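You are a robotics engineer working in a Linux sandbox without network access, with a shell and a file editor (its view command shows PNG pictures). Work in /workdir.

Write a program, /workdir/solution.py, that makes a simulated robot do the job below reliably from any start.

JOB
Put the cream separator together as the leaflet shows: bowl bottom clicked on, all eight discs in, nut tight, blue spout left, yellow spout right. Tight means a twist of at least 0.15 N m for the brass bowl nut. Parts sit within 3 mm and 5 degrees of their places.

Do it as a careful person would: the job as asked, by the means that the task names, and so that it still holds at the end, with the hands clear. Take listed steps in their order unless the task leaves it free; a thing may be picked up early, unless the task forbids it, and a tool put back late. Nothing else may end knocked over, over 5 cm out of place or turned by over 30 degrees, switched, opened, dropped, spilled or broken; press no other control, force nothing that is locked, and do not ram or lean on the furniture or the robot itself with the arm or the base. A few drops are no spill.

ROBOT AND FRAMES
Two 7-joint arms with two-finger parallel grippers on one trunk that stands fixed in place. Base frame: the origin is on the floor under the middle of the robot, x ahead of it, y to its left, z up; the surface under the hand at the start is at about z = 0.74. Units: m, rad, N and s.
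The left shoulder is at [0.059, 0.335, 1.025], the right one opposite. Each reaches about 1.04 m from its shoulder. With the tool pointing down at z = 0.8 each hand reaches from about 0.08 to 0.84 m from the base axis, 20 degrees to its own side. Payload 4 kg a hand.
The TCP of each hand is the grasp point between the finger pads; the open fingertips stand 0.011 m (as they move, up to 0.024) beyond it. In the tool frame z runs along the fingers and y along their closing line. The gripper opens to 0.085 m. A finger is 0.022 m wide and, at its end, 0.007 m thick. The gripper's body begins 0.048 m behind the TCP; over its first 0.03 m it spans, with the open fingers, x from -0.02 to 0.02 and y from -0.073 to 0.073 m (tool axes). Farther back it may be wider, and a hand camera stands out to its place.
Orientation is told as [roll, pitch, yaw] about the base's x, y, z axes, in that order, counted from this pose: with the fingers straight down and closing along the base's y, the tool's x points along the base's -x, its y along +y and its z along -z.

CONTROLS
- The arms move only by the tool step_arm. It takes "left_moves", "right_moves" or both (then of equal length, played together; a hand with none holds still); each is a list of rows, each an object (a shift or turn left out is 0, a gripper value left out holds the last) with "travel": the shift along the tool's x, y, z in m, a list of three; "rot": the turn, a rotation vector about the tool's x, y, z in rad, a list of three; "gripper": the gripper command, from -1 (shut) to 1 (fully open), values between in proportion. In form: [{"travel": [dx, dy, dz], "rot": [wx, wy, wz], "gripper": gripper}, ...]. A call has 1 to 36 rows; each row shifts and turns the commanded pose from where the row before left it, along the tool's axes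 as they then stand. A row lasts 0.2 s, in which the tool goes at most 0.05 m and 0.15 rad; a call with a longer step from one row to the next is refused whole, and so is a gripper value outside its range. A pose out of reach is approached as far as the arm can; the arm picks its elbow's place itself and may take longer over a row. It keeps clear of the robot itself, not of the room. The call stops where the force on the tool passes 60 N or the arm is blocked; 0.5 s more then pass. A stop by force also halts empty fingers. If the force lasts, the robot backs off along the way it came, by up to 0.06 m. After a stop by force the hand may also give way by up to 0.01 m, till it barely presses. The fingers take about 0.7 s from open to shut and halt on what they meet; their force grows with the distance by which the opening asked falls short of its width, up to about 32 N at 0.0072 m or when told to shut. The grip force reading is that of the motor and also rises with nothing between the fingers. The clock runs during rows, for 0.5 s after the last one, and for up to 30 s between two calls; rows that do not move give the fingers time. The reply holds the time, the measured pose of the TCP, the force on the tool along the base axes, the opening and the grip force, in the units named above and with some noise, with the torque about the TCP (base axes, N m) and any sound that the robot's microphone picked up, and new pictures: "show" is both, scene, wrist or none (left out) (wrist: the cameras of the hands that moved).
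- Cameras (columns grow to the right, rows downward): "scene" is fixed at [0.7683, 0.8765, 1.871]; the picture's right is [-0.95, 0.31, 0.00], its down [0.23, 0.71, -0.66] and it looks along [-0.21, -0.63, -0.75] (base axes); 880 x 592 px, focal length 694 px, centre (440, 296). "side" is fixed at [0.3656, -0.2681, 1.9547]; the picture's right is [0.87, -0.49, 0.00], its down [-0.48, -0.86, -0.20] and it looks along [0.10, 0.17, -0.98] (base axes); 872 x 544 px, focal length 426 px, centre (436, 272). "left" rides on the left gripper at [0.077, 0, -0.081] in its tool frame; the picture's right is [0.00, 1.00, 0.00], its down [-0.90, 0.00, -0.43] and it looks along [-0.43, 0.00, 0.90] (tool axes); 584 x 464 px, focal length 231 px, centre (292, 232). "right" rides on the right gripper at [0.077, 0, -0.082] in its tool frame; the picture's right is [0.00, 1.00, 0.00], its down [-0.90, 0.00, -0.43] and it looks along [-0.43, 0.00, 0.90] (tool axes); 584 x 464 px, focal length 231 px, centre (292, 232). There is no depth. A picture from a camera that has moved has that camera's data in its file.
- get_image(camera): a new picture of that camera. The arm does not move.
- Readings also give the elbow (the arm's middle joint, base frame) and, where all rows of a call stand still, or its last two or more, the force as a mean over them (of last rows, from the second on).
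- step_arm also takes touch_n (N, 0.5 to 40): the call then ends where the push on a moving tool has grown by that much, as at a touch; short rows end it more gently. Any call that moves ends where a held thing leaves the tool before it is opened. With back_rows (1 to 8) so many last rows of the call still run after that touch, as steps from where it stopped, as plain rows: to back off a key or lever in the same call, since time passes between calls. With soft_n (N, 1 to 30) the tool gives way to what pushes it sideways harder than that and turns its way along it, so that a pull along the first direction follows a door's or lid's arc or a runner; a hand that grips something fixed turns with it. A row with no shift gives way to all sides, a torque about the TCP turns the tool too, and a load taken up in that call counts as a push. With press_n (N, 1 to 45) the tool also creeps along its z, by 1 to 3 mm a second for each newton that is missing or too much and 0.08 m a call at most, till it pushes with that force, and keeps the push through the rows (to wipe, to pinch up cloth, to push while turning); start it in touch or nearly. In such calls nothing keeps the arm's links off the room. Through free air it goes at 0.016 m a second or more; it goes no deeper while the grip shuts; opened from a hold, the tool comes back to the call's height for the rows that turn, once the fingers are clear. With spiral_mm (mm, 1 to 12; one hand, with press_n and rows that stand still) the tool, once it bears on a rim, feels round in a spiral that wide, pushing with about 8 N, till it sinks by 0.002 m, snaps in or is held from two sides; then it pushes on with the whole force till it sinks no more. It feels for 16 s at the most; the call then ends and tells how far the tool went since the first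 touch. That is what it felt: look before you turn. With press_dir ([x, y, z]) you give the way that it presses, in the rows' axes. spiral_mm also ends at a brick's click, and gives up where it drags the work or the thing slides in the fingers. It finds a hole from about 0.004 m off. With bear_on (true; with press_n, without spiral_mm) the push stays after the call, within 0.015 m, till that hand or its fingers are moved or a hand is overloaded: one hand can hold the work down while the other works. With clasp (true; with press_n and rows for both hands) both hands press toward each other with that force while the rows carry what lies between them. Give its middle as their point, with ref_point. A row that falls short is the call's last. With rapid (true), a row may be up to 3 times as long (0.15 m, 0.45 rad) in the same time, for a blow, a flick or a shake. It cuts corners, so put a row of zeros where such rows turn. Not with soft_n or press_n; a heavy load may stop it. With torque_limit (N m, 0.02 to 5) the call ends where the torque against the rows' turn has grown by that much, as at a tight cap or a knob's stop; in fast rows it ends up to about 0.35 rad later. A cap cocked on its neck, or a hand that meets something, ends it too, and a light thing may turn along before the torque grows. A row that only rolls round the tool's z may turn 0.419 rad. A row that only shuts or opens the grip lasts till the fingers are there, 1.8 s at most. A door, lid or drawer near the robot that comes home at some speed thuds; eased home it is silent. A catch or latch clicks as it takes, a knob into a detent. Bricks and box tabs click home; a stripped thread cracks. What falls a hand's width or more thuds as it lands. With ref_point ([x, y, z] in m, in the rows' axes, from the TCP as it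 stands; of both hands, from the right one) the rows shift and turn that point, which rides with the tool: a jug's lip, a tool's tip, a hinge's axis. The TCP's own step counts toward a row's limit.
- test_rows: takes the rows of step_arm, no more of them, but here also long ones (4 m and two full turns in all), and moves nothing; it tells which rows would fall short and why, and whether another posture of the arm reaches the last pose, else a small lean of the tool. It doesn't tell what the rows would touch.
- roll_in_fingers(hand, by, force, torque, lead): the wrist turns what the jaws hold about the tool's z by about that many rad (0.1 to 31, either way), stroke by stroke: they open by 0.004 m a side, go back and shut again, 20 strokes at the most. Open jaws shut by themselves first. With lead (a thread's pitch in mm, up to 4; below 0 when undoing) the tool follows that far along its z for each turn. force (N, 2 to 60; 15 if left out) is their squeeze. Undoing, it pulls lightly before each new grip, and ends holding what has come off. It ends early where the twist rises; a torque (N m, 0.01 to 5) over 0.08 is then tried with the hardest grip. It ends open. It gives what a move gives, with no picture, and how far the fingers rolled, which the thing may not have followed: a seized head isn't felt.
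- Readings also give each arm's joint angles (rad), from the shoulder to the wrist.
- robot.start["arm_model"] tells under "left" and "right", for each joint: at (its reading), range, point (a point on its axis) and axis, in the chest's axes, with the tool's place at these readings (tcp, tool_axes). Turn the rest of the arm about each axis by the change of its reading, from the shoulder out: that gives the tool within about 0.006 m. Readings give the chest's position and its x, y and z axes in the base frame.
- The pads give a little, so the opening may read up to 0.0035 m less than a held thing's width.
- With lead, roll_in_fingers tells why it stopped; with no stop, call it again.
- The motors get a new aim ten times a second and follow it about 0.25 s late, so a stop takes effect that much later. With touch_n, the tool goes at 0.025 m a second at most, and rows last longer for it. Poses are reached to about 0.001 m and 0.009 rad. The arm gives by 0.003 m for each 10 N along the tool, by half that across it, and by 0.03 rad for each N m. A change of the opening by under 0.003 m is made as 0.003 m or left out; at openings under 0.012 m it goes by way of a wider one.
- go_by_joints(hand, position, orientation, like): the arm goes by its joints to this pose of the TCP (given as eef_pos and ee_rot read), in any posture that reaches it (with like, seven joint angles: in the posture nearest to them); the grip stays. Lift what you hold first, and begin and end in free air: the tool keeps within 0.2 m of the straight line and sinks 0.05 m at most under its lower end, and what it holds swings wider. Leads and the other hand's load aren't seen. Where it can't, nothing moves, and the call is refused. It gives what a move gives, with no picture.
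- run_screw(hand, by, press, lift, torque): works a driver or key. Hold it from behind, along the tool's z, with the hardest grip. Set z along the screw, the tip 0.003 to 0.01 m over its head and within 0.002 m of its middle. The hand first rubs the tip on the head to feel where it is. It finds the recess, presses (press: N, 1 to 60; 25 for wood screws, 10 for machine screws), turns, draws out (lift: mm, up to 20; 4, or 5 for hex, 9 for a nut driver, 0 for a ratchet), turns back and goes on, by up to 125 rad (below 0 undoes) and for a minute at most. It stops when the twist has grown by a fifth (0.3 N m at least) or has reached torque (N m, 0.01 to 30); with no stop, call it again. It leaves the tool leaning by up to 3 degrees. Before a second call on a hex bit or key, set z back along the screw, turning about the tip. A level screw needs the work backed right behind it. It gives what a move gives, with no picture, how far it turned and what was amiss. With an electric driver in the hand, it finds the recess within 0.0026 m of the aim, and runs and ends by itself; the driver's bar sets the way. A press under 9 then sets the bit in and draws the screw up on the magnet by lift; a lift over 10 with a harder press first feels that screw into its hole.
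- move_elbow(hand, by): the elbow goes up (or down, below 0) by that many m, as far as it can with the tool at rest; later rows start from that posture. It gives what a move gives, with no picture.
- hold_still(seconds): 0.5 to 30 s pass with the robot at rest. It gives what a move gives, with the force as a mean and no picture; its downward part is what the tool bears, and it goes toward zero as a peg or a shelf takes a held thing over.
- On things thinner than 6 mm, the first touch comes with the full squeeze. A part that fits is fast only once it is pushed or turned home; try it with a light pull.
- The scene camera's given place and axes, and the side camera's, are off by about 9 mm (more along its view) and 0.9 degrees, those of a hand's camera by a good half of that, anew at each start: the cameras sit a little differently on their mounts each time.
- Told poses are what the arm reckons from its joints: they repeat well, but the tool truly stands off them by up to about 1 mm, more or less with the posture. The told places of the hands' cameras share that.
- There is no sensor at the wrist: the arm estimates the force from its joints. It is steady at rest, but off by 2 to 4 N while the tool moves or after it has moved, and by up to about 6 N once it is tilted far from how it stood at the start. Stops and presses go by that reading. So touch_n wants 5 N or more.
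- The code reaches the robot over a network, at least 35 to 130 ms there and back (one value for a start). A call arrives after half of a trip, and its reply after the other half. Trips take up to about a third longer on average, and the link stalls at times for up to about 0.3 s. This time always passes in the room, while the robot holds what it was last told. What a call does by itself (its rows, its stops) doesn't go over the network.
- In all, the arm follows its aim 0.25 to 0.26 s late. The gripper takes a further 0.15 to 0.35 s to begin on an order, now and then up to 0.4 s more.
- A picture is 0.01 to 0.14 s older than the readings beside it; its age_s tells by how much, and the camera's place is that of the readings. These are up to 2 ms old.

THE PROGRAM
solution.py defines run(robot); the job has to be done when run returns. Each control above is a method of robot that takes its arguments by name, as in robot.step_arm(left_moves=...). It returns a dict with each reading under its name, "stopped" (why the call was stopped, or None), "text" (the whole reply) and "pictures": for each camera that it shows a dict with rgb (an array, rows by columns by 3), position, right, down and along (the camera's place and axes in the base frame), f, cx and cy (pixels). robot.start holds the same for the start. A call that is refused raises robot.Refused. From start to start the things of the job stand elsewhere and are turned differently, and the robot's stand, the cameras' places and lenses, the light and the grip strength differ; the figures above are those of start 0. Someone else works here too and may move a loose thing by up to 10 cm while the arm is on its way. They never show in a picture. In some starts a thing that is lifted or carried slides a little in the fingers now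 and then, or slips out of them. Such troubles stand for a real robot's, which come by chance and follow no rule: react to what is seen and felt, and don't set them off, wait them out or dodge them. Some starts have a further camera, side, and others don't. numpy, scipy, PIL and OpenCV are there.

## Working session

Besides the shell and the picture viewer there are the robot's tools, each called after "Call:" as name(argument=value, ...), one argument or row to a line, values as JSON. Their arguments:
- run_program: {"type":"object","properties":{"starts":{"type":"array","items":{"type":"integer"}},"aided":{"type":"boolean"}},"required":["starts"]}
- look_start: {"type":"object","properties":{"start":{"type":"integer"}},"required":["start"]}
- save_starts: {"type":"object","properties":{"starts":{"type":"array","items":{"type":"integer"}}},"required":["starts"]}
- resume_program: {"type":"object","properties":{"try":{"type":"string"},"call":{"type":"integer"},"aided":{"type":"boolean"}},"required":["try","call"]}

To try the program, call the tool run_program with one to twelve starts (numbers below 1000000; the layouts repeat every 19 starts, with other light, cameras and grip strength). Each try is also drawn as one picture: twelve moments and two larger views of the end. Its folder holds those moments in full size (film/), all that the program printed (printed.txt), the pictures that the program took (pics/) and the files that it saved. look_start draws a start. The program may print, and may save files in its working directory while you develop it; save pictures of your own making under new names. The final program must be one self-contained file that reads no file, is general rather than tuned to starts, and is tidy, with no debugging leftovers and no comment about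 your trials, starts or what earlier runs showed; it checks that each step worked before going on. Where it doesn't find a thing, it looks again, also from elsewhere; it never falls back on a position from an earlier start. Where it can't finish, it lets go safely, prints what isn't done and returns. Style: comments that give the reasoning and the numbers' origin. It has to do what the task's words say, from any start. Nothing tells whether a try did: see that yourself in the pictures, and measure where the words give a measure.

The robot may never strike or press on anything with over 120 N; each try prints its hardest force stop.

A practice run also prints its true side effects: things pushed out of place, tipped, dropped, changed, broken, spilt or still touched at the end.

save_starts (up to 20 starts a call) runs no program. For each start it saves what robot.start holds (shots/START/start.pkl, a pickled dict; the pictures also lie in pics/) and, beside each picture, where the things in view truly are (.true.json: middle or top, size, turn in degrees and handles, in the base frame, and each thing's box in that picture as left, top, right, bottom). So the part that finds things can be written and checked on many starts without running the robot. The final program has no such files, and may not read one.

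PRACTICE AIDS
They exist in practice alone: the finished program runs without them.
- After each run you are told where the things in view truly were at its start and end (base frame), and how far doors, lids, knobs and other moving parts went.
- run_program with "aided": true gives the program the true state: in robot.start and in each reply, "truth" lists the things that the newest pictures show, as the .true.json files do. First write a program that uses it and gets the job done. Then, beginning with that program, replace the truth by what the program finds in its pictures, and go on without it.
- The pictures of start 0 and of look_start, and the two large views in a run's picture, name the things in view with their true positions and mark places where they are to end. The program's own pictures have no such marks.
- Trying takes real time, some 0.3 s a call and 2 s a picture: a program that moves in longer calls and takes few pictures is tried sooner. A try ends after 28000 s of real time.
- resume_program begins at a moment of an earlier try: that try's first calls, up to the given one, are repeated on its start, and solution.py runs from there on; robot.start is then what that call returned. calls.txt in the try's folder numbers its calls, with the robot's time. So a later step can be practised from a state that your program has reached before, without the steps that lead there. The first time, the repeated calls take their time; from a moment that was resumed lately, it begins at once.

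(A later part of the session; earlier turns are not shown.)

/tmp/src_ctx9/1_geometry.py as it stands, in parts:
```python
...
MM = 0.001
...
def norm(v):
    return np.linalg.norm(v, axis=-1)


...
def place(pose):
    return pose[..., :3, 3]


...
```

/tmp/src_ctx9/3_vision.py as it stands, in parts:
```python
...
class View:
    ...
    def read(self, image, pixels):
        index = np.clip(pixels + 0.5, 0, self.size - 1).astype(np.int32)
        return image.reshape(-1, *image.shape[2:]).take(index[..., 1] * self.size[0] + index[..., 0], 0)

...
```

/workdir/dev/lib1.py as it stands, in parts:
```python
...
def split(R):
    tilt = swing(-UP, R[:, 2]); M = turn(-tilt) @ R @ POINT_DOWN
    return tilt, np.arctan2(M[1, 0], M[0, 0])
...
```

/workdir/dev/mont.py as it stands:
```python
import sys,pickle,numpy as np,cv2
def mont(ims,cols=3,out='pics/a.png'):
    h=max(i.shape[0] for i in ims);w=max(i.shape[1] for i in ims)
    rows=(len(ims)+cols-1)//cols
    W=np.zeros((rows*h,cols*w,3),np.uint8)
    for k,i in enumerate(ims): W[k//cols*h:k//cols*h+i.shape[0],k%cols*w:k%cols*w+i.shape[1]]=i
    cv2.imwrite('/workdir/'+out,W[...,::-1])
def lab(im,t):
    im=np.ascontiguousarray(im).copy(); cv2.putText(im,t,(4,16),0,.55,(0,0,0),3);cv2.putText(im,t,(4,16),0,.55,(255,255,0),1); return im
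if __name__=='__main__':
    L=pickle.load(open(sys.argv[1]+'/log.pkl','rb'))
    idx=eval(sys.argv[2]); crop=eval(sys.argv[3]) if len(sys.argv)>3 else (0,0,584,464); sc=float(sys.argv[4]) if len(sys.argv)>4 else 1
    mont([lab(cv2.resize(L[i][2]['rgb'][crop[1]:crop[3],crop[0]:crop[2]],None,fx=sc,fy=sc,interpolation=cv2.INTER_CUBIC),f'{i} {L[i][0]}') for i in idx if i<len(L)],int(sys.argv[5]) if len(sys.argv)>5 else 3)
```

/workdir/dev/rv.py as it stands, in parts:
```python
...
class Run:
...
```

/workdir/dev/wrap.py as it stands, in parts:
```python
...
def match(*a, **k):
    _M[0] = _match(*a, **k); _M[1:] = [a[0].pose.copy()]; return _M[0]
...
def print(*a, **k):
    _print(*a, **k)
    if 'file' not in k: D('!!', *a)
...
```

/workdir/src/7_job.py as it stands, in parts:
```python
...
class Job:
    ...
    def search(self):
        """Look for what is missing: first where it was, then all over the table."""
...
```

```bash
cd /workdir; for s in 81 94; do tail -4 runs/028_start$s/dev.txt | cut -c1-220; tail -3 runs/028_start$s/calls.txt | cut -c1-200; done; for d in runs/028*; do echo $d $(tail -1 $d/dev.txt); done; for d in runs/028*; do echo "== $d"; grep -E "HANG" $d/dev.txt | cut -c1-100; done
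```

```text
[3237|25626]   check1 0.71 v210 off [-1.5 -0.   0.9] axis [-1.5 -0. ] tilt 1.2  seat no truth
[3240|25640]   check2 0.73 v211 off [-1.2 -0.1  0.6] axis [-1.2 -0.1] tilt 1.2  seat no truth
[3298|26683]      ['fingers rolled: 12.566']
[3357|27736]      ['fingers rolled: 12.566']
1078 3357.7 s roll_in_fingers
1079 3358.6 s step_arm
1080 3417.9 s roll_in_fingers
[2719|24360]      ['fingers rolled: 12.566']
[2781|25314]      ['fingers rolled: 12.566']
[2842|26476]      ['fingers rolled: 12.566']
[2903|27585]      ['fingers rolled: 12.566']
721 2905.2 s step_arm
722 2906.2 s step_arm
723 2965.7 s roll_in_fingers
runs/028_start79 [2083|7278] END peak MB 226 cpu 153
runs/028_start80 [1955|6666] END peak MB 226 cpu 331
runs/028_start81 [3357|27736] ['fingers rolled: 12.566']
runs/028_start82 [2677|18137] END peak MB 227 cpu 130
runs/028_start85 [1520|6434] END peak MB 226 cpu 109
runs/028_start86 [1794|7062] END peak MB 227 cpu 133
runs/028_start87 [1814|7892] END peak MB 226 cpu 124
runs/028_start88 [1604|4325] END peak MB 226 cpu 238
runs/028_start91 [1132|3053] END peak MB 227 cpu 196
runs/028_start94 [2903|27585] ['fingers rolled: 12.566']
== runs/028_start79
[262|638]   HANG low side 0 err [ 2.2 -0.6 -2. ] tilt 0.0/7
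[319|806]   HANG low side -90 err [-0.8 -1.6 -1. ] tilt 0.0/5
[374|963]   HANG False err [ 0.6  1.2 -1. ] tilt 0.0/4
[457|1171]   HANG low side -30 err [ 1.6  0.4 -1. ] tilt 0.0/5
[506|1309]   HANG False err [ 0.6  0.6 -0. ] tilt 0.0/0
[541|1399]   HANG low side 30 err [ 0.9  1.9 -1. ] tilt 0.0/6
[597|1548]   HANG low side 59 err [-0.6 -1.6 -1. ] tilt 0.0/4
[862|2327]   HANG low side -30 err [ 1.3 -2.4 -2. ] tilt 0.0/7
[987|2718]   HANG low side 60 err [ 0.3  2.  -1. ] tilt 0.0/6
== runs/028_start80
[236|543]   HANG False err [ 0.7  0.7 -0. ] tilt 0.0/0
[289|703]   HANG False err [ 0.2  0.8 -0. ] tilt 0.0/0
[437|1263]   HANG False err [ 0.4  1.  -1. ] tilt 0.0/4
== runs/028_start81
[282|691]   HANG low side 0 err [ 2.3 -1.1 -1. ] tilt 0.0/4
[554|1441]   HANG False err [ 1.2  0.2 -0. ] tilt 0.0/0
[603|1577]   HANG False err [ 1.7 -1.1 -0. ] tilt 0.0/0
[660|1730]   HANG low side 30 err [1.5 0.6 0. ] tilt 0.0/0
[773|2187]   HANG low side 119 err [ 1.3  0.5 -2. ] tilt 0.0/6
[841|2404]   HANG low side -120 err [ 0.8 -1.  -2. ] tilt 0.0/5
[895|2560]   HANG low side -59 err [ 0.6 -1.3 -2. ] tilt 0.0/4
== runs/028_start82
[346|813]   HANG False err [-0.7 -0.1  0. ] tilt 0.0/0
[413|997]   HANG low side 29 err [ 1.8  0.2 -1. ] tilt 0.0/4
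[513|1303]   HANG low side -30 err [ 1.2 -0.8 -1. ] tilt 0.0/5
[566|1432]   HANG low side -149 err [-0.5 -0.  -1. ] tilt 0.0/5
[603|1547]   HANG False err [-0.3  0.4 -1. ] tilt 0.0/0
[652|1694]   HANG False err [-1.9 -0.6 -1. ] tilt 0.0/0
== runs/028_start85
[232|556]   HANG False err [-0.8 -0.5 -0. ] tilt 0.0/0
[286|706]   HANG False err [-0.9  1.3 -0. ] tilt 0.0/0
[346|869]   HANG False err [-0.1  0.2 -0. ] tilt 0.0/0
== runs/028_start86
[306|758]   HANG low side 149 err [-0.3 -1.1 -1. ] tilt 0.0/4
[361|944]   HANG False err [-0.6 -1.1 -0. ] tilt 0.0/0
[413|1120]   HANG False err [-1.8  0.3 -0. ] tilt 0.0/0
[462|1275]   HANG low side -59 err [-0.4 -0.9 -1. ] tilt 0.0/4
[521|1437]   HANG low side 89 err [ 0.   0.3 -1. ] tilt 0.0/5
[574|1578]   HANG low side -89 err [-0.7 -1.9 -1. ] tilt 0.0/5
[628|1730]   HANG False err [-0.2  0.1 -0. ] tilt 0.0/0
== runs/028_start87
[294|717]   HANG low side -90 err [ 0.2 -0.1 -2. ] tilt 0.0/4
[344|873]   HANG False err [ 0.6  0.7 -0. ] tilt 0.0/0
[394|1030]   HANG False err [ 1.4  0.2 -0. ] tilt 0.0/0
[455|1185]   HANG low side 120 err [ 0.3  0.8 -1. ] tilt 0.0/5
[520|1344]   HANG False err [ 0.9 -0.3 -0. ] tilt 0.0/0
== runs/028_start88
[334|792]   HANG low side 89 err [-0.5  2.  -1. ] tilt 0.0/6
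[394|959]   HANG False err [ 1.1  0.  -0. ] tilt 0.0/0
[447|1108]   HANG False err [ 2.  -0.8 -0. ] tilt 0.0/0
[549|1359]   HANG low side 149 err [ 0.9  0.7 -0. ] tilt 0.0/0
[625|1551]   HANG low side -119 err [-0.1  0.8 -1. ] tilt 0.0/4
[674|1705]   HANG False err [ 0.8  0.9 -1. ] tilt 0.0/4
== runs/028_start91
[280|688]   HANG False err [ 1.6 -0.4 -0. ] tilt 0.0/0
[330|850]   HANG False err [ 1.  -1.5 -0. ] tilt 0.0/0
[377|980]   HANG low side -179 err [ 1.3 -0.7 -2. ] tilt 0.0/4
[454|1210]   HANG False err [ 3.7 -3.6 11. ] tilt 0.0/0
== runs/028_start94
[256|579]   HANG False err [ 0.3 -0.6 -0. ] tilt 0.0/0
[293|685]   HANG low side 29 err [ 1.4 -0.6 -2. ] tilt 0.0/6
[343|848]   HANG False err [-0.3 -1.  -1. ] tilt 0.0/0
[403|1016]   HANG False err [-0.1  0.7 -1. ] tilt 0.0/0
```

```bash
cd /workdir; for s in 81 82 94; do echo == $s; awk '/\] NUT/{f=1} f' runs/028_start$s/dev.txt | cut -c1-170 | uniq -f1 -c | head -32; done
```

```text
== 81
      1 [1359|4184] NUT right c0.5 (0.608,0.106,0.765 f15 l0) (0.588,-0.081,0.941 f0 l0)  seat
      1 [1364|4193]   inspect v197 0.65 no truth 
      1 [1374|4222]   fingers 0.66 v199 no truth op 30.0 chg [-0.7  0.2 -0.2] 0.5
      1 [1374|4223]   held right c0.0 (0.610,0.106,0.800 f14 l0) (0.589,-0.081,0.941 f14 l0)  seat
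      1 [1379|4241]   fingers 0.57 v200 no truth op 30.0 chg [-0.   0.1 -0. ] 0.5
      1 [1379|4241]   host 0.63 moved [ 1.1 -0.4] at [589.6 -81.6]
      1 [1386|4279]   lower  [  0.    0.4 178. ] [-1.4  2.1  2.9]
      1 [1386|4283]   fingers 0.58 v201 no truth op 30.0 chg [-0.1  0.1  0. ] 0.6
      6 [1445|4898]      ['fingers rolled: 12.566']
      1 [1754|8048] !! nut: the nut didn't get tight: 
      1 [1755|8052]   check1 0.59 v202 off [ 0.   0.4 -0.3] axis [0.  0.4] tilt 0.7  seat no truth
      1 [1758|8059]   check2 0.66 v203 off [-0.4  0.5 -1.3] axis [-0.4  0.5] tilt 1.4  seat no truth
      6 [1813|8791]      ['fingers rolled: 12.566']
      1 [2122|12449] !! nut: the nut didn't get tight: 
      1 [2124|12455]   check1 0.73 v204 off [-1.6  0.1 -0.1] axis [-1.6  0.1] tilt 1.6  seat no truth
      1 [2127|12461]   check2 0.77 v205 off [-1.5  0.  -0.4] axis [-1.5  0. ] tilt 3.3  seat no truth
      6 [2183|13126]      ['fingers rolled: 12.566']
      1 [2492|16680] !! nut: the nut didn't get tight: 
      1 [2493|16685]   check1 0.69 v206 off [-1.7 -0.1  0.8] axis [-1.7 -0.1] tilt 0.6  seat no truth
      1 [2497|16696]   check2 0.71 v207 off [-0.6  0.8 -0.9] axis [-0.6  0.8] tilt 1.5  seat no truth
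      6 [2552|17391]      ['fingers rolled: 12.566']
      1 [2859|21170] !! nut: the nut didn't get tight: 
      1 [2861|21178]   check1 0.71 v208 off [-1.6 -0.   0.1] axis [-1.6 -0. ] tilt 1.8  seat no truth
      1 [2864|21187]   check2 0.73 v209 off [-1.3  0.4 -0.5] axis [-1.3  0.4] tilt 1.8  seat no truth
      6 [2921|21815]      ['fingers rolled: 12.566']
      1 [3234|25614] !! nut: the nut didn't get tight: 
      1 [3237|25626]   check1 0.71 v210 off [-1.5 -0.   0.9] axis [-1.5 -0. ] tilt 1.2  seat no truth
      1 [3240|25640]   check2 0.73 v211 off [-1.2 -0.1  0.6] axis [-1.2 -0.1] tilt 1.2  seat no truth
      2 [3298|26683]      ['fingers rolled: 12.566']
== 82
      1 [1069|3160] NUT right c0.0 (0.478,0.090,0.765 f45 l0) (0.488,-0.029,0.941 f15 l0)  seat
      1 [1075|3173]   inspect v146 0.75 no truth 
      1 [1087|3200]   fingers 0.79 v148 no truth op 30.0 chg [-0.6 -0.6 -0.3] 1.6
      1 [1087|3202]   held right c0.0 (0.478,0.089,0.800 f45 l0) (0.489,-0.030,0.941 f45 l1)  seat
      1 [1092|3218]   fingers 0.73 v149 no truth op 30.0 chg [-0.1 -0.  -0. ] 0.1
      1 [1092|3218]   host 0.51 moved [1.1 1.2] at [489.5 -28. ]
      1 [1099|3252]   lower  [  0.5   0.2 179.1] [ 0.7 -1.2  4.3]
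      1 [1099|3255]   fingers 0.72 v150 no truth op 30.0 chg [-0.1  0.1 -0. ] 0.2
      1 [1137|3559]      ['fingers rolled: 6.807', 'stopped: the grip shut on nothing']
      1 [1138|3562] !! nut: the nut didn't get tight: the grip shut on nothing
      1 [1139|3566]   check1 0.59 v151 off [-1.5 -1.7  1.2] axis [-1.5 -1.7] tilt 2.3  seat no truth
      1 [1143|3576]   check2 0.64 v152 off [-2.2 -1.9  0.6] axis [-2.2 -1.9] tilt 1.8  seat no truth
      6 [1205|4205]      ['fingers rolled: 12.566']
      1 [1513|7785] !! nut: the nut didn't get tight: 
      1 [1515|7794]   check1 0.78 v153 off [-1.6 -2.2 -1.6] axis [-1.6 -2.2] tilt 2.6  seat no truth
      1 [1519|7802]   check2 0.73 v154 off [-1.8 -2.1 -1.3] axis [-1.8 -2.1] tilt 2.3  seat no truth
      6 [1576|8529]      ['fingers rolled: 12.566']
      1 [1886|12362] !! nut: the nut didn't get tight: 
      1 [1889|12369]   check1 0.74 v155 off [-1.8 -2.2 -1.1] axis [-1.8 -2.2] tilt 2.5  seat no truth
      1 [1892|12376]   check2 0.70 v156 off [-2.1 -2.  -0.6] axis [-2.1 -2. ] tilt 1.9  seat no truth
      3 [1949|13105]      ['fingers rolled: 12.566']
      1 [2093|14749]      ['heard: snap', 'fingers rolled: 0.524', 'stopped: the grip shut on nothing']
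      1 [2095|14762] !! nut: the nut didn't get tight: the grip shut on nothing
      1 [2096|14766]   check1 0.63 v157 off [-1.2 -1.5 -0.3] axis [-1.2 -1.5] tilt 0.6  seat no truth
      1 [2099|14780]   check2 0.63 v158 off [-1.5 -1.3 -0.6] axis [-1.5 -1.3] tilt 0.9  seat no truth
      1 [2118|14945]      ['fingers rolled: 0.192', 'stopped: the twist at the wrist rose to the torque asked for']
      1 [2120|14955]   check1 0.58 v159 off [-0.6 -2.1  0.2] axis [-0.6 -2.1] tilt 5.0  seat no truth
      1 [2124|14963]   check2 0.60 v160 off [-1.3 -1.5 -1.8] axis [-1.3 -1.5] tilt 1.2  seat no truth
      1 [2132|14988] BLUE SPOUT right c0.5 (0.427,-0.199,0.840 f109 l0) (0.446,-0.064,0.900 f-50 l0)  seat
      1 [2136|15000]   inspect v161 0.75 err [ 0.1  0.2 -0. ] tilt 0.0/0 
      1 [2147|15032]   fingers 0.73 v163 err [-1.   0.  -0.5] tilt 0.4/0 op 3.6 chg [-1.5 -0.1  0.1] 0.3
      1 [2147|15035]   held right c0.2 (0.427,-0.199,0.875 f109 l0) (0.447,-0.066,0.900 f-50 l0)  seat
== 94
      1 [768|2353] NUT left c0.4 (0.604,0.149,0.765 f0 l0) (0.640,0.019,0.941 f0 l0)  seat
      1 [776|2369]   inspect v128 0.72 no truth 
      1 [791|2402]   fingers 0.62 v130 no truth op 29.6 chg [-0.3  0.5 -0. ] 0.8
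      1 [791|2403]   held left c0.3 (0.603,0.149,0.800 f0 l0) (0.640,0.019,0.941 f-29 l0)  seat
      1 [795|2420]   fingers 0.58 v131 no truth op 29.6 chg [-0.1  0.  -0.1] 0.6
      1 [795|2420]   host 0.58 moved [-1.1  1.3] at [639.1  19.9]
      1 [800|2450]   lower  [ -0.4  -0.3 177.1] [-0.3  2.5  2.9]
      1 [800|2452]   fingers 0.60 v132 no truth op 29.6 chg [-0.2  0.1 -0.1] 1.1
      6 [860|3103]      ['fingers rolled: 12.566']
      1 [1172|6423] !! nut: the nut didn't get tight: 
      1 [1173|6427]   check1 0.55 v133 off [-0.7  0.1  0.3] axis [-0.7  0.1] tilt 0.3  seat no truth
      1 [1177|6435]   check2 0.63 v134 off [-0.4  0.2  0.3] axis [-0.4  0.2] tilt 0.9  seat no truth
      6 [1234|7034]      ['fingers rolled: 12.566']
      1 [1539|10607] !! nut: the nut didn't get tight: 
      1 [1541|10613]   check1 0.76 v135 off [-0.4  0.7  0.5] axis [-0.4  0.7] tilt 2.0  seat no truth
      1 [1544|10620]   check2 0.74 v136 off [-0.6  0.6  0.8] axis [-0.6  0.6] tilt 2.0  seat no truth
      6 [1608|11429]      ['fingers rolled: 12.566']
      1 [1915|15260] !! nut: the nut didn't get tight: 
      1 [1916|15264]   check1 0.64 v137 off [-0.3 -0.3  0.1] axis [-0.3 -0.3] tilt 0.4  seat no truth
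      1 [1919|15271]   check2 0.67 v138 off [-0.2 -0.1  0.1] axis [-0.2 -0.1] tilt 0.5  seat no truth
      6 [1974|15977]      ['fingers rolled: 12.566']
      1 [2282|19770] !! nut: the nut didn't get tight: 
      1 [2283|19775]   check1 0.75 v139 off [-0.5  0.5  0.2] axis [-0.5  0.5] tilt 2.2  seat no truth
      1 [2287|19783]   check2 0.74 v140 off [-1.2  0.3  0.6] axis [-1.2  0.3] tilt 0.2  seat no truth
      6 [2342|20380]      ['fingers rolled: 12.566']
      1 [2647|23506] !! nut: the nut didn't get tight: 
      1 [2649|23512]   check1 0.75 v141 off [-0.5  0.8  0.5] axis [-0.5  0.8] tilt 2.0  seat no truth
      1 [2652|23520]   check2 0.74 v142 off [-0.9  0.7  0.9] axis [-0.9  0.7] tilt 1.9  seat no truth
      4 [2719|24360]      ['fingers rolled: 12.566']
```

```bash
cd /workdir; cat > /tmp/a.py <<'E'
exec(open('/workdir/dev/rv.py').read())
for d in sorted(glob.glob('/workdir/runs/028*')):
    R=Run(d.split('/')[-1]); line=''
    for n,r in enumerate(R.L):
        T=r['things']; nf=sum(x[2] for x in T); held=[x for x in T if x[3]]
        discs=sum(x[2] and x[0]=='disc' for x in T)
        if not T or not any(x[0]=='rubber ring' and x[2] for x in T): continue
        b=next(place(x[1]) for x in T if x[0]=='base')
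        if discs>1 or (discs==1 and held): break
        tr=[t for t in r['truth'] if 'separator disc' in t['name'] and 'centre' in t]
        ring=[t for t in r['truth'] if 'ring' in t['name'] and 'centre' in t]
        if held and r['by'].startswith(('insert','aim')):
            t=min(tr,key=lambda t:norm(place(held[0][1])-t['centre']),default=None)
            if t is None: line+=' ?'; continue
            if r['by'].startswith('aim'): line+='\n   aim t%s'%t.get('tilt')
            else: line+=' sunk t%s z%.0f d-r%s'%(t.get('tilt'),t['centre'][2]*1000-800,(np.array(t['centre'])-ring[0]['centre'])[:2]/MM if ring else '')
        elif discs==1 and r['by'].startswith('look_at') and 'chk' not in line.split('\n')[-1]:
            t=min(tr,key=lambda t:norm(b[:2]-t['centre'][:2]),default=None)
            if t: line+='  chk t%s z%.0f d-r%s ring z%.0f t%s'%(t.get('tilt'),t['centre'][2]*1000-800,(np.array(t['centre'])-ring[0]['centre'])[:2]/MM if ring else '',ring[0]['centre'][2]*1000-800,ring[0].get('tilt'))
    print(d[-2:],line)
E
python3 /tmp/a.py
```

```text
79 
   aim t0 sunk t2 z32 d-r[-1.  0.]  chk t7 z32 d-r[-3.  0.] ring z17 t0
   aim t1 sunk t2 z32 d-r[1. 1.]  chk t5 z31 d-r[1. 1.] ring z17 t0
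   aim t1 sunk t0 z33 d-r[1. 0.]  chk t4 z31 d-r[ 0. -1.] ring z17 t0
   aim t1 sunk t0 z33 d-r[-2.  0.]  chk t5 z31 d-r[0. 0.] ring z17 t0
   aim t1 sunk t0 z30 d-r[0. 0.]  chk t0 z30 d-r[0. 0.] ring z17 t0
   aim t1 sunk t1 z32 d-r[1. 0.]  chk t4 z31 d-r[1. 0.] ring z17 t0
   aim t1 sunk t8 z32 d-r[-2.  1.]
   aim t5
   aim t0 sunk t7 z32 d-r[-2.  1.]  chk t7 z32 d-r[-2.  1.] ring z17 t0
   aim t1 sunk t8 z32 d-r[-1. -1.]
   aim t1 sunk t9 z33 d-r[-1. -2.]  chk t6 z31 d-r[ 0. -2.] ring z17 t0
80 
   aim t1 sunk t0 z30 d-r[0. 0.]  chk t0 z30 d-r[0. 0.] ring z17 t0
   aim t1 sunk t0 z31 d-r[ 0. -1.]  chk t0 z30 d-r[ 0. -1.] ring z17 t0
   aim t0 sunk t0 z31 d-r[ 0. -1.]
   aim t1
   aim t7
   aim t6 sunk t4 z31 d-r[1. 0.]  chk t4 z31 d-r[0. 0.] ring z17 t0
81 
   aim t1 sunk t0 z33 d-r[-1.  1.]  chk t4 z31 d-r[0. 0.] ring z17 t0
   aim t0 sunk t1 z30 d-r[0. 0.]  chk t0 z30 d-r[0. 0.] ring z17 t0
   aim t1 sunk t1 z30 d-r[0. 1.]  chk t0 z30 d-r[0. 1.] ring z17 t0
   aim t1 sunk t0 z32 d-r[0. 0.]  chk t0 z30 d-r[0. 0.] ring z17 t0
   aim t6  chk t6 z32 d-r[ 0. -1.] ring z19 t0
   aim t1 sunk t0 z34 d-r[1. 2.]  chk t5 z32 d-r[1. 1.] ring z19 t0
   aim t2 sunk t1 z33 d-r[0. 1.]  chk t4 z32 d-r[0. 0.] ring z19 t0
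82 
   aim t0 sunk t0 z31 d-r[0. 0.]  chk t0 z30 d-r[1. 0.] ring z17 t0
   aim t1 sunk t0 z33 d-r[-1. -1.]  chk t4 z31 d-r[-1.  0.] ring z17 t0
   aim t1 sunk t2 z30 d-r[ 1. -1.]
   aim t3
   aim t2 sunk t2 z33 d-r[0. 1.]  chk t5 z31 d-r[0. 0.] ring z17 t0
   aim t1 sunk t0 z33 d-r[2. 0.]  chk t5 z31 d-r[0. 1.] ring z17 t0
   aim t0 sunk t0 z31 d-r[1. 0.]  chk t0 z31 d-r[1. 0.] ring z19 t0
85 
   aim t1 sunk t0 z30 d-r[1. 1.]  chk t0 z30 d-r[1. 1.] ring z17 t0
   aim t0 sunk t0 z32 d-r[ 1. -1.]  chk t0 z30 d-r[ 1. -1.] ring z17 t0
   aim t1 sunk t1 z30 d-r[0. 0.]  chk t0 z30 d-r[0. 0.] ring z17 t0
86 
   aim t2 sunk t3 z32 d-r[0. 0.]  chk t4 z31 d-r[0. 0.] ring z17 t0
   aim t3 sunk t5 z31 d-r[ 0. -1.]  chk t0 z30 d-r[-1.  0.] ring z17 t0
   aim t0 sunk t1 z31 d-r[ 1. -1.]  chk t0 z30 d-r[ 1. -1.] ring z17 t0
   aim t0 sunk t1 z33 d-r[1. 1.]  chk t4 z31 d-r[0. 0.] ring z17 t0
   aim t0 sunk t0 z33 d-r[ 0. -2.]  chk t5 z31 d-r[0. 0.] ring z17 t0
   aim t6 sunk t5 z33 d-r[0. 1.]  chk t5 z31 d-r[0. 1.] ring z17 t0
   aim t2 sunk t2 z30 d-r[-1.  0.]  chk t0 z30 d-r[0. 0.] ring z17 t0
87 
   aim t0 sunk t0 z33 d-r[1. 2.]  chk t4 z32 d-r[0. 2.] ring z17 t0
   aim t5 sunk t3 z32 d-r[ 0. -1.]  chk t0 z30 d-r[0. 0.] ring z17 t0
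   aim t1 sunk t0 z30 d-r[0. 0.]  chk t0 z30 d-r[0. 0.] ring z17 t0
   aim t0 sunk t1 z33 d-r[ 1. -1.]  chk t5 z31 d-r[ 0. -1.] ring z17 t0
   aim t2 sunk t0 z32 d-r[0. 1.]  chk t0 z30 d-r[0. 0.] ring z17 t0
88 
   aim t0 sunk t0 z33 d-r[-1. -2.]  chk t6 z31 d-r[ 0. -2.] ring z17 t0
   aim t2 sunk t2 z30 d-r[ 0. -1.]  chk t0 z30 d-r[ 0. -1.] ring z17 t0
   aim t0 sunk t0 z31 d-r[0. 1.]  chk t0 z30 d-r[0. 1.] ring z17 t0
   aim t0 sunk t0 z31 d-r[-1.  0.]  chk t0 z30 d-r[-1.  0.] ring z17 t0
   aim t7
   aim t1 sunk t1 z33 d-r[1. 1.]  chk t4 z31 d-r[0. 0.] ring z17 t0
   aim t2 sunk t2 z32 d-r[-1.  0.]  chk t4 z31 d-r[0. 0.] ring z17 t0
91 
   aim t2 sunk t0 z30 d-r[0. 0.]  chk t0 z30 d-r[0. 0.] ring z17 t0
   aim t6 sunk t2 z33 d-r[1. 0.]  chk t0 z30 d-r[0. 1.] ring z17 t0
   aim t1 sunk t0 z19 d-r[137.  55.]
   aim t2 sunk t1 z30 d-r[139.  58.]  chk t0 z19 d-r[137.  61.] ring z-38 t147
94 
   aim t0 sunk t0 z31 d-r[0. 1.]  chk t0 z30 d-r[0. 0.] ring z17 t0
   aim t1 sunk t1 z31 d-r[1. 0.]  chk t0 z31 d-r[1. 0.] ring z19 t0
   aim t2 sunk t1 z31 d-r[ 0. -1.]  chk t0 z31 d-r[ 0. -2.] ring z19 t0
```

```bash
cd /workdir; cat > /tmp/a.py <<'E'
import re,glob
for d in sorted(glob.glob('/workdir/runs/028*')):
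    L=open(d+'/dev.txt').read().split('\n'); on=False; last=None
    for i,l in enumerate(L):
        if re.search(r'held .* l(3\d|4\d)\) .*seat',l) and cur=='DISC': on=True
        m=re.match(r'\[[\d|]+\] ([A-Z]+) ',l)
        if m: cur=m.group(1); on=False
        if on and ' lower ' in l:
            aim=[x for x in L[i-4:i] if 'fingers' in x or 'host' in x]
            nxt=L[i+1]
            f=lambda x:re.sub(r'\s+',' ',x.split('] ',1)[1])
            print(d[-2:],' ; '.join(re.sub(r'(fingers|host) [\d.]+ (v\d+ )?| op .*| at .*','',f(x)) for x in aim[-2:]),'|',f(l)[6:],'|',re.sub(r'fingers |v\d+ |op \S+ ','',f(nxt))[:75])
E
python3 /tmp/a.py
```

```text
79  err [ 0.4 -1.6 0. ] tilt 0.5/0 ;  moved [-0.4 -1. ] |  [ 0.4 0. 79.2] [0.2 2.6 5.2] |  0.44 err [ 1.4 -1.3 0.6] tilt 2.1/2 chg [ 0.4 -0.5 0.4] 2.0
79  err [-0.6 -1.7 1.3] tilt 1.6/1 ;  moved [ 0.4 -0.5] |  [ 1. -0.2 79.7] [-2.9 3.1 6.3] |  0.58 err [ 0.2 -1.7 1.3] tilt 0.5/2 chg [-0.4 -0.1 -0.4] 0.9
79  err [-0.3 -0. 0.4] tilt 0.7/1 ;  moved [-0.5 1.3] |  [ 1.6 -0.1 80. ] [-0.4 -0.6 2. ] |  0.44 err [-0.2 -0.2 -0.1] tilt 0.3/0 chg [ 0.1 0. -0. ] 0.5
79  err [0.1 0. 1.3] tilt 1.0/1 ;  moved [-0.9 -0.3] |  TOUCH [-0. 0.4 80.8] [ 1.3 -0.9 0.5] |  0.48 err [0.7 0.3 0.4] tilt 0.3/0 chg [-0. 0.2 0.1] 0.1
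79  err [0.4 0.5 0.8] tilt 0.4/1 ;  moved [-1.8 -0.1] |  [ 0.8 -0.4 77.6] [0.8 0.5 1.6] |  0.47 err [0. 0.2 0.7] tilt 0.0/0 chg [ 0. -0.2 -0.1] 0.3
79  err [-0.1 -1.5 0.6] tilt 0.3/1 ;  moved [-0.4 -2.1] |  [ 0.5 -0.5 79.2] [-3.5 3.2 4.8] |  0.59 err [ 0.2 -1.9 0.7] tilt 0.9/1 chg [0.1 0. 0.2] 0.5
79  err [ 0.2 -0.9 1.9] tilt 0.3/1 ;  moved [ 0.1 -0. ] |  TOUCH [ 0.6 0.5 113.4] [-2.2 2.6 1.1] |  lower [ 1.2 0.6 80. ] [-6.8 3.2 4.5]
79  err [ 0.2 -0.9 1.9] tilt 0.3/1 ;  moved [ 0.1 -0. ] |  [ 1.2 0.6 80. ] [-6.8 3.2 4.5] |  0.63 err [ 2.3 -2.5 12.6] tilt 6.4/8 chg [ 7.4 0.6 -8.2] 6.9
79  err [-0.2 -1.1 -1. ] tilt 0.4/0 ;  moved [-0.4 0.1] |  TOUCH [ -0.1 -0. 147.1] [-2.9 1.1 0.9] |  lower TOUCH [ -0.1 -0. 147.1] [-3.9 0.8 1.3]
79  err [-0.2 -1.1 -1. ] tilt 0.4/0 ;  moved [-0.4 0.1] |  TOUCH [ -0.1 -0. 147.1] [-3.9 0.8 1.3] |  SPIRAL [ 1. 0.9 76.6] stopped in row 2 (left hand): it sank and bears agai
79  err [0.1 0.6 0.1] tilt 0.2/1 ;  moved [0.1 1.6] |  TOUCH [ 1.2 1.8 155.7] [-0.3 -0.3 0.8] |  lower TOUCH [ 1.7 2.1 155.6] [-0.4 0.6 -1.4]
79  err [0.1 0.6 0.1] tilt 0.2/1 ;  moved [0.1 1.6] |  TOUCH [ 1.7 2.1 155.6] [-0.4 0.6 -1.4] |  SPIRAL [-0.2 0.1 78.8] stopped in row 2 (right hand): it sank and bears ag
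79  err [ 0.9 1.4 15.1] tilt 7.5/8 ;  err [-1.1 -0.3 2.7] tilt 0.4/1 |  TOUCH [ 82.8 -400.6 3.1] [-0.9 0.5 0.6] |  set down
79  err [0.6 0.3 0.4] tilt 0.1/1 ;  moved [-0.4 -0.1] |  TOUCH [ 2.7 1.4 155.8] [-0.4 0.7 -0.6] |  lower [ 1.3 0.4 79.1] [-0.7 1.2 3.7]
79  err [0.6 0.3 0.4] tilt 0.1/1 ;  moved [-0.4 -0.1] |  [ 1.3 0.4 79.1] [-0.7 1.2 3.7] |  0.56 err [ 1.4 2.8 -0.9] tilt 1.1/9 chg [-0.3 -0.7 0. ] 1.0
80  err [ 0. -0.5 0.4] tilt 0.3/1 ;  moved [-0.6 1. ] |  [-0.2 -0. 77.4] [-0.8 2.8 0.3] |  0.37 err [0.1 0.4 0.2] tilt 0.7/0 chg [ 0.3 -0.4 0.1] 0.4
80  err [ 0.1 -0.5 0.2] tilt 0.8/1 ;  moved [-0.9 -0.4] |  TOUCH [-0.6 -0.1 90.4] [-0.8 3. -0.2] |  lower [-0.2 -0.1 77.6] [-0.7 1.4 1.6]
80  err [ 0.1 -0.5 0.2] tilt 0.8/1 ;  moved [-0.9 -0.4] |  [-0.2 -0.1 77.6] [-0.7 1.4 1.6] |  0.46 err [0.7 0. 0.1] tilt 1.4/0 chg [0.9 0.4 0.7] 1.6
80  err [-0. 0.3 0. ] tilt 0.2/0 ;  moved [-0.5 -0.1] |  [-0.2 -0. 77.5] [-0.7 0.9 -0.6] |  0.53 err [ 3.6 4.4 10.1] tilt 1.7/0 chg [11.5 -0. -3.9] 1.8
80  err [-1.2 -0.4 4.6] tilt 4.0/1 ;  moved [-0.1 0. ] |  TOUCH [ 0.4 1. 159.3] [-1.6 1.2 -0.4] |  lower TOUCH [-0.1 -0.5 83.1] [-1.2 2.5 1.1]
80  err [-1.2 -0.4 4.6] tilt 4.0/1 ;  moved [-0.1 0. ] |  TOUCH [-0.1 -0.5 83.1] [-1.2 2.5 1.1] |  lower TOUCH [-0.1 -0.6 82.9] [-0.9 1.2 1.7]
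80  err [-1.2 -0.4 4.6] tilt 4.0/1 ;  moved [-0.1 0. ] |  TOUCH [-0.1 -0.6 82.9] [-0.9 1.2 1.7] |  SPIRAL [-0.1 0.4 82. ] 
80  err [0. 1.2 6.3] tilt 0.3/7 ;  moved [0. 0.] |  TOUCH [ 0.3 0.2 83.9] [-3.5 3.5 2.4] |  lower TOUCH [ 0.2 0.1 83.9] [-4. 3.3 2.7]
80  err [0. 1.2 6.3] tilt 0.3/7 ;  moved [0. 0.] |  TOUCH [ 0.2 0.1 83.9] [-4. 3.3 2.7] |  SPIRAL [ 0.3 -0. 82.2] stopped in row 2 (right hand): it sank and bears ag
80  moved [0. 0.] |  TOUCH [ 0.2 -0. 82.2] [-1.1 2.6 1.5] |  SPIRAL [ 0.5 0.4 82.2] 
80  err [-1.1 0.3 1.2] tilt 4.3/6 ;  moved [0. 0.] |  [ 0. -0. 78.3] [-2.9 3.9 4.9] |  0.55 err [-1.4 -0.3 1.2] tilt 0.3/4 chg [-0.2 0.1 -0. ] 0.3
81  err [ 0.5 -0.3 -0.2] tilt 0.1/1 ;  moved [-0.5 0. ] |  TOUCH [ 0. -0. 127.3] [ 1.1 -1.8 0.9] |  lower TOUCH [ 0.3 -0.1 112.4] [ 0.9 -0.5 2. ]
81  err [ 0.5 -0.3 -0.2] tilt 0.1/1 ;  moved [-0.5 0. ] |  TOUCH [ 0.3 -0.1 112.4] [ 0.9 -0.5 2. ] |  lower [-0.1 0.4 79.3] [ 1.5 -2.1 7. ]
81  err [ 0.5 -0.3 -0.2] tilt 0.1/1 ;  moved [-0.5 0. ] |  [-0.1 0.4 79.3] [ 1.5 -2.1 7. ] |  0.47 err [-0.5 1.2 -1.3] tilt 24.8/0 chg [-2.2 0.3 -0.1] 25.0
81  err [ 0.4 -1.2 1.4] tilt 0.2/0 ;  moved [-0. -0.1] |  TOUCH [ 1.5 0.5 157.1] [-2.7 0.8 -1.8] |  lower TOUCH [ 1.9 0.2 157.2] [-3. -0.3 -0.9]
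81  err [ 0.4 -1.2 1.4] tilt 0.2/0 ;  moved [-0. -0.1] |  TOUCH [ 1.9 0.2 157.2] [-3. -0.3 -0.9] |  SPIRAL [ 1. -0.3 79. ] 
81  err [ 1.2 -0.9 0.3] tilt 1.1/1 ;  moved [-0.3 -0.4] |  [-0.1 0.5 77.5] [-2. -0.2 -1. ] |  0.57 err [ 0.7 -0.8 0.2] tilt 1.4/1 chg [-0.1 0.1 -0.1] 1.3
81  err [ 0.8 -0.5 -1. ] tilt 0.7/1 ;  moved [-1.1 0.2] |  [ 0.1 -0.2 77.5] [ 0.2 -1.3 3.3] |  0.54 err [ 0.8 -0.7 -1.1] tilt 1.1/0 chg [-0. 0.2 -0.3] 1.2
81  err [ 1. -0.8 6.6] tilt 1.6/6 ;  moved [0. 0.] |  TOUCH [ 0.7 -1.3 87. ] [-3.8 -0.6 -2.7] |  lower TOUCH [ 0.7 -1.3 86.8] [-2.1 -0.8 -1.1]
81  err [ 1. -0.8 6.6] tilt 1.6/6 ;  moved [0. 0.] |  TOUCH [ 0.7 -1.3 86.8] [-2.1 -0.8 -1.1] |  SPIRAL [ 1.2 -1.3 86.7] 
81  err [ 0.4 -0.3 0.3] tilt 0.1/1 ;  moved [-0.6 0. ] |  [ 0.9 1. 80.8] [-3.2 -3.6 4.8] |  0.46 err [ 0. -0.8 -0. ] tilt 0.5/0 chg [0. 0.3 0.1] 0.3
81  err [ 1.1 -0.9 -0.1] tilt 0.8/2 ;  moved [-0.5 0.4] |  TOUCH [ 0.1 0.6 81.1] [-2.4 -0.8 0.7] |  lower [ 0.3 0.6 80.8] [-4.2 -1.9 6.1]
81  err [ 1.1 -0.9 -0.1] tilt 0.8/2 ;  moved [-0.5 0.4] |  [ 0.3 0.6 80.8] [-4.2 -1.9 6.1] |  0.50 err [ 1. -0.7 0.5] tilt 1.1/1 chg [0.3 0.2 0.2] 0.8
82  err [-1.4 -0.5 -0.7] tilt 0.2/0 ;  moved [-0.8 -0.8] |  [ 0. 0.3 77.5] [ 0. -0.9 -0.7] |  0.41 err [-0.6 0.1 0. ] tilt 0.7/0 chg [ 0.1 -0.3 -0. ] 0.8
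82  err [-0.6 0.3 -0.5] tilt 0.5/1 ;  moved [-0.3 -0. ] |  [-0.4 0.1 78.7] [-1.3 -2.6 8.8] |  0.60 err [ 0.3 0.8 -0.5] tilt 0.6/0 chg [ 0.2 -0.1 0.1] 0.5
82  err [-0.1 0.2 -0.9] tilt 0.1/1 ;  moved [-1. -1.7] |  TOUCH [ 0.7 0.8 153.4] [ 0. -2.6 4.3] |  lower TOUCH [ 0.8 0.9 152.9] [-0.5 -1.8 6.2]
82  err [-0.1 0.2 -0.9] tilt 0.1/1 ;  moved [-1. -1.7] |  TOUCH [ 0.8 0.9 152.9] [-0.5 -1.8 6.2] |  SPIRAL [ 0.7 -0.2 76.7] stopped in row 2 (left hand): it sank and bears ag
82  err [-0.4 0.6 6. ] tilt 0.5/3 ;  moved [0.6 0.9] |  TOUCH [ 0.4 0.6 160.8] [-0.1 -2.3 5.4] |  lower TOUCH [ 0.8 0.8 160.8] [-0.6 -2.5 5.1]
82  err [-0.4 0.6 6. ] tilt 0.5/3 ;  moved [0.6 0.9] |  TOUCH [ 0.8 0.8 160.8] [-0.6 -2.5 5.1] |  SPIRAL [ 0.2 1.3 84.7] stopped in row 2 (left hand): it sank and bears aga
82  moved [0.6 0.9] |  TOUCH [ 0.1 1.3 84.4] [ 0.6 -4.8 4.1] |  SPIRAL [-0.6 0.5 83.3] stopped in row 2 (left hand): it sank and bears aga
82  err [-0.1 0.3 -2. ] tilt 1.2/2 ;  moved [0.2 0.4] |  TOUCH [-0.5 -0.4 92.3] [-0.1 -1.1 4. ] |  lower [ 0.1 0.5 77.5] [-2.4 -1. 7.7]
82  err [-0.1 0.3 -2. ] tilt 1.2/2 ;  moved [0.2 0.4] |  [ 0.1 0.5 77.5] [-2.4 -1. 7.7] |  0.40 err [ 0.3 0.8 -1.9] tilt 0.6/2 chg [-0.3 -0. -0.2] 0.1
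82  err [-0.9 0.6 -0.7] tilt 0.5/1 ;  moved [-2.1 0.8] |  TOUCH [ 0.8 0.3 153.7] [ 1.5 -0.9 1. ] |  lower [ 1.1 0.5 78.3] [-2.5 -1.1 3.9]
82  err [-0.9 0.6 -0.7] tilt 0.5/1 ;  moved [-2.1 0.8] |  [ 1.1 0.5 78.3] [-2.5 -1.1 3.9] |  0.59 err [-1.2 0.2 -0.6] tilt 0.2/0 chg [-0. 0.2 -0.3] 0.6
82  err [-0.8 0.3 -0.3] tilt 0.0/0 ;  moved [-0.7 -0.5] |  [ 0.1 0.2 77.6] [ 1.4 -0.7 2.6] |  0.52 err [-1.5 0.2 -0.2] tilt 0.2/0 chg [-0.1 -0.1 -0.1] 0.3
85  err [ 0.3 -0.8 0.1] tilt 0.2/1 ;  moved [ 0.1 -0.1] |  [ 0.4 -0.1 77.4] [-0.2 0.5 0.1] |  0.41 err [ 0.5 -0.4 -0.3] tilt 1.0/0 chg [-0.2 -0.4 0. ] 0.9
85  err [-0.2 0.6 -0.9] tilt 0.1/0 ;  moved [-0.2 0.4] |  [ 0.3 -0.3 77.6] [ 0.9 2.5 -1. ] |  0.48 err [-0.4 1.1 -1.2] tilt 0.3/0 chg [ 0.1 -0.2 0. ] 0.4
85  err [ 1.3 -0.2 0. ] tilt 0.4/1 ;  moved [ 0.5 -0.6] |  [ 0.1 -0.1 77.5] [-0.1 -1.5 -0.6] |  0.59 err [1.2 0.2 0.5] tilt 0.8/1 chg [ 0.1 0.2 -0.2] 0.8
86  err [-0.4 -0.8 0.4] tilt 1.1/2 ;  moved [-0.2 -0.2] |  [-0.1 -0.2 78.4] [-1.2 -0.2 5.4] |  0.42 err [-0.5 -0.9 -0.3] tilt 1.3/3 chg [0.3 0.1 0.2] 1.0
86  err [-0.8 -1.4 2.4] tilt 0.2/3 ;  moved [-0.3 -0.1] |  TOUCH [ -0.3 0.1 124.3] [ 1. -0.8 -0.9] |  lower TOUCH [ -0.3 0.1 118.5] [ 1.2 -1.1 0.2]
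86  err [-0.8 -1.4 2.4] tilt 0.2/3 ;  moved [-0.3 -0.1] |  TOUCH [ -0.3 0.1 118.5] [ 1.2 -1.1 0.2] |  lower TOUCH [ -0.3 0.1 103.3] [ 1.4 -0.1 0.8]
86  err [-0.8 -1.4 2.4] tilt 0.2/3 ;  moved [-0.3 -0.1] |  TOUCH [ -0.3 0.1 103.3] [ 1.4 -0.1 0.8] |  lower TOUCH [-0.2 0. 91. ] [ 0.8 -0.7 -0.8]
86  moved [-0.3 -0.1] |  TOUCH [-0.2 0. 91. ] [ 0.8 -0.7 -0.8] |  lower TOUCH [-0.1 0.6 79.9] [ 0.1 -1.8 0.8]
86  |  TOUCH [-0.1 0.6 79.9] [ 0.1 -1.8 0.8] |  0.57 err [-1. 0.3 1.6] tilt 2.0/5 chg [ 0.4 -0.3 0.3] 2.2
86  err [-0.1 -0.6 -0.8] tilt 0.2/0 ;  moved [0.4 0. ] |  TOUCH [ -0.8 1.2 110.4] [-1.9 -1.3 0.4] |  lower [ 0.1 -0.2 77.8] [-4.2 0.2 2.4]
86  err [-0.1 -0.6 -0.8] tilt 0.2/0 ;  moved [0.4 0. ] |  [ 0.1 -0.2 77.8] [-4.2 0.2 2.4] |  0.50 err [-1. -0.3 -0.1] tilt 0.5/1 chg [ 0.3 -0.1 0.4] 0.2
86  err [-0.6 -1. -1. ] tilt 0.1/0 ;  moved [ 0.2 -0.2] |  [ 0.4 0.2 78.4] [-1. -0.6 4.2] |  0.58 err [-1. -0.2 -0.8] tilt 0.2/1 chg [-0.1 0. -0.2] 0.3
86  err [-0.3 -0.5 -0.3] tilt 0.1/0 ;  moved [0.1 0.3] |  [ 0.3 -0.8 78.9] [-1.3 0.4 6.2] |  0.50 err [-0.6 -0.5 -0.4] tilt 0.4/0 chg [-0.1 0. -0. ] 0.2
86  err [ 0.2 -1.3 -0.2] tilt 1.1/6 ;  moved [-0.6 -1. ] |  [ 0.9 0.4 79. ] [-4.4 -2.6 4.9] |  0.43 err [-0.2 -1.5 -0.9] tilt 0.5/5 chg [-0. 0.4 0. ] 0.6
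86  err [-0.2 -0.7 0.6] tilt 0.3/2 ;  moved [0. 0.] |  [ 0.4 -0.1 77.8] [-0.7 -0.7 3.6] |  0.41 err [-0.2 -0.8 1.3] tilt 0.4/2 chg [0. 0.1 0.1] 0.5
87  err [-0.2 0.3 -0.2] tilt 0.4/0 ;  moved [0.2 0.7] |  [ 0.4 0.3 78.4] [-2.7 0.1 4.1] |  0.50 err [-0.2 0.1 -0.6] tilt 0.8/0 chg [ 0. 0.2 -0.1] 0.7
87  err [-0.3 -0.4 -1. ] tilt 2.4/5 ;  moved [-0.8 -0.8] |  [ 0.3 -0.4 77.9] [-1.2 1.5 1.1] |  0.55 err [-1.1 -0.2 -0.3] tilt 0.4/3 chg [ 0. -0.1 -0.1] 0.6
87  err [-0.7 -0.7 -0.7] tilt 0.6/1 ;  moved [ 1. -0.3] |  TOUCH [ -0.1 -0. 155.5] [-1.3 0.2 -1.6] |  lower TOUCH [ -0.2 0. 155.4] [-1.7 0.4 -1.9]
87  err [-0.7 -0.7 -0.7] tilt 0.6/1 ;  moved [ 1. -0.3] |  TOUCH [ -0.2 0. 155.4] [-1.7 0.4 -1.9] |  SPIRAL [-1.7 0.9 76. ] 
87  err [ 0.6 -0.5 -0.9] tilt 0.3/0 ;  moved [-0.9 -0.6] |  [ 0.4 -0.3 78.5] [-0.5 1.3 4. ] |  0.60 err [ 0. 0.2 -0.9] tilt 0.8/1 chg [-0.3 0.2 0. ] 0.2
87  err [-0.3 -0.1 0.4] tilt 1.2/2 ;  moved [-0.2 0.3] |  [-0.1 0.6 78.4] [-0.8 -3.2 3. ] |  0.52 err [ 0.3 -0.5 0.2] tilt 0.7/0 chg [0. 0.3 0. ] 0.3
88  err [-0.2 1.3 -1. ] tilt 0.1/0 ;  moved [-1.1 0.1] |  [-0.2 -0.3 78.3] [-1.9 2.7 3.1] |  0.39 err [-0.3 0.8 -0.7] tilt 0.6/0 chg [ 0. -0. -0.1] 0.5
88  err [ 0. 0.4 -0.7] tilt 1.9/2 ;  moved [ 0.6 -0.6] |  [ 0.1 0.4 77.4] [-1.8 -0.3 -1.1] |  0.47 err [ 0.4 0.3 -0.3] tilt 0.1/2 chg [ 0.3 -0.2 0.2] 0.2
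88  err [ 0.4 -0.6 -1.1] tilt 0.3/0 ;  moved [-0.5 0.3] |  TOUCH [ 0.2 -0.3 122.2] [-3. 0. -1.2] |  lower [-0. 0.1 77.6] [-4.3 -1.2 0.4]
88  err [ 0.4 -0.6 -1.1] tilt 0.3/0 ;  moved [-0.5 0.3] |  [-0. 0.1 77.6] [-4.3 -1.2 0.4] |  0.48 err [ 0.7 -0.3 -0.1] tilt 0.1/0 chg [ 0.2 0. -0.2] 0.2
88  err [-0.8 0.7 -0.7] tilt 0.3/0 ;  moved [-2.5 0.2] |  [-0.2 0.1 77.4] [-0.7 -1.7 1.1] |  0.49 err [ 0.2 0.4 -0.7] tilt 0.7/0 chg [0.3 0.1 0.2] 0.6
88  err [-0.1 0.8 -2.2] tilt 0.3/1 ;  moved [1.2 0.7] |  TOUCH [ -0.2 0.9 152.4] [-2.5 -0.1 0. ] |  lower [-0. 0.4 77.7] [-1. -0.2 0.4]
88  err [-0.1 0.8 -2.2] tilt 0.3/1 ;  moved [1.2 0.7] |  [-0. 0.4 77.7] [-1. -0.2 0.4] |  0.47 err [-0.9 0.2 -1.4] tilt 0.7/1 chg [-0. 0. -0.3] 0.9
88  err [-0.7 0.4 1.6] tilt 0.1/2 ;  moved [-0.9 -0.3] |  TOUCH [ -0.3 -0.8 138.6] [ 1.8 3.2 -1.1] |  lower TOUCH [-0.6 -0.5 80.9] [-1. -0.8 0.6]
88  err [-0.7 0.4 1.6] tilt 0.1/2 ;  moved [-0.9 -0.3] |  TOUCH [-0.6 -0.5 80.9] [-1. -0.8 0.6] |  0.51 err [-0. 0.5 2.3] tilt 0.3/2 chg [ 0.7 -0.1 0.3] 0.3
91  err [ 1.1 -0.6 -0.3] tilt 1.2/2 ;  moved [-0.4 -0.8] |  [ 0. 0.3 77.5] [-1.3 0.7 2.9] |  0.38 err [ 1. -1. -0.] tilt 1.0/0 chg [0.2 0.1 0.2] 0.8
91  err [ 0.4 -0.6 -1.8] tilt 6.0/6 ;  moved [0.4 0.1] |  TOUCH [ -0.4 -0. 119.2] [1.5 1. 1.4] |  lower [-0. 0.2 77.9] [ 0.9 -0.4 3.4]
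91  err [ 0.4 -0.6 -1.8] tilt 6.0/6 ;  moved [0.4 0.1] |  [-0. 0.2 77.9] [ 0.9 -0.4 3.4] |  0.44 err [ 1. -0.1 -1.5] tilt 0.1/2 chg [0.6 0.1 0.3] 0.2
91  err [ 1.4 -0.8 -0.3] tilt 1.2/1 ;  moved [ 0.6 -0.9] |  TOUCH [ -0. 1.5 124.8] [-2.4 2.3 3.3] |  lower TOUCH [ 0.6 1. 123.5] [-0.5 2.1 2.6]
91  err [ 1.4 -0.8 -0.3] tilt 1.2/1 ;  moved [ 0.6 -0.9] |  TOUCH [ 0.6 1. 123.5] [-0.5 2.1 2.6] |  SPIRAL [-2.4 -1.1 65.7] stopped in row 2 (right hand): it sank and bears a
91  err [ 0.9 -0.7 -0.5] tilt 2.4/2 ;  moved [-1.1 1.1] |  [-0.7 0.4 77.4] [-1.7 1.4 0.8] |  0.48 err [ 0.7 -0.6 -0.3] tilt 0.7/1 chg [-0. -0.1 0.1] 0.5
94  err [ 0.4 0. -0.8] tilt 0.1/0 ;  moved [-0.2 0.3] |  [-0.2 0.4 77.4] [-0.4 -2.9 1.8] |  0.38 err [ 1. -1.6 -0.9] tilt 2.2/0 chg [0.8 0.5 0.7] 2.6
94  err [ 0.4 -0.8 -0.5] tilt 0.4/1 ;  moved [0.1 0.1] |  [ 0.6 0.3 77.6] [-0.7 -0.1 1.6] |  0.53 err [ 0. -0.3 -0.1] tilt 0.1/1 chg [ 0.1 -0.1 -0.1] 0.3
94  err [-0.5 -1.1 0. ] tilt 0.2/2 ;  moved [-0.3 -1.2] |  [ 0.2 -0.5 78.1] [ 0.8 -0.8 5.9] |  0.49 err [ 0.6 -1. 0.8] tilt 0.6/1 chg [0.5 0.1 0.3] 0.5
```

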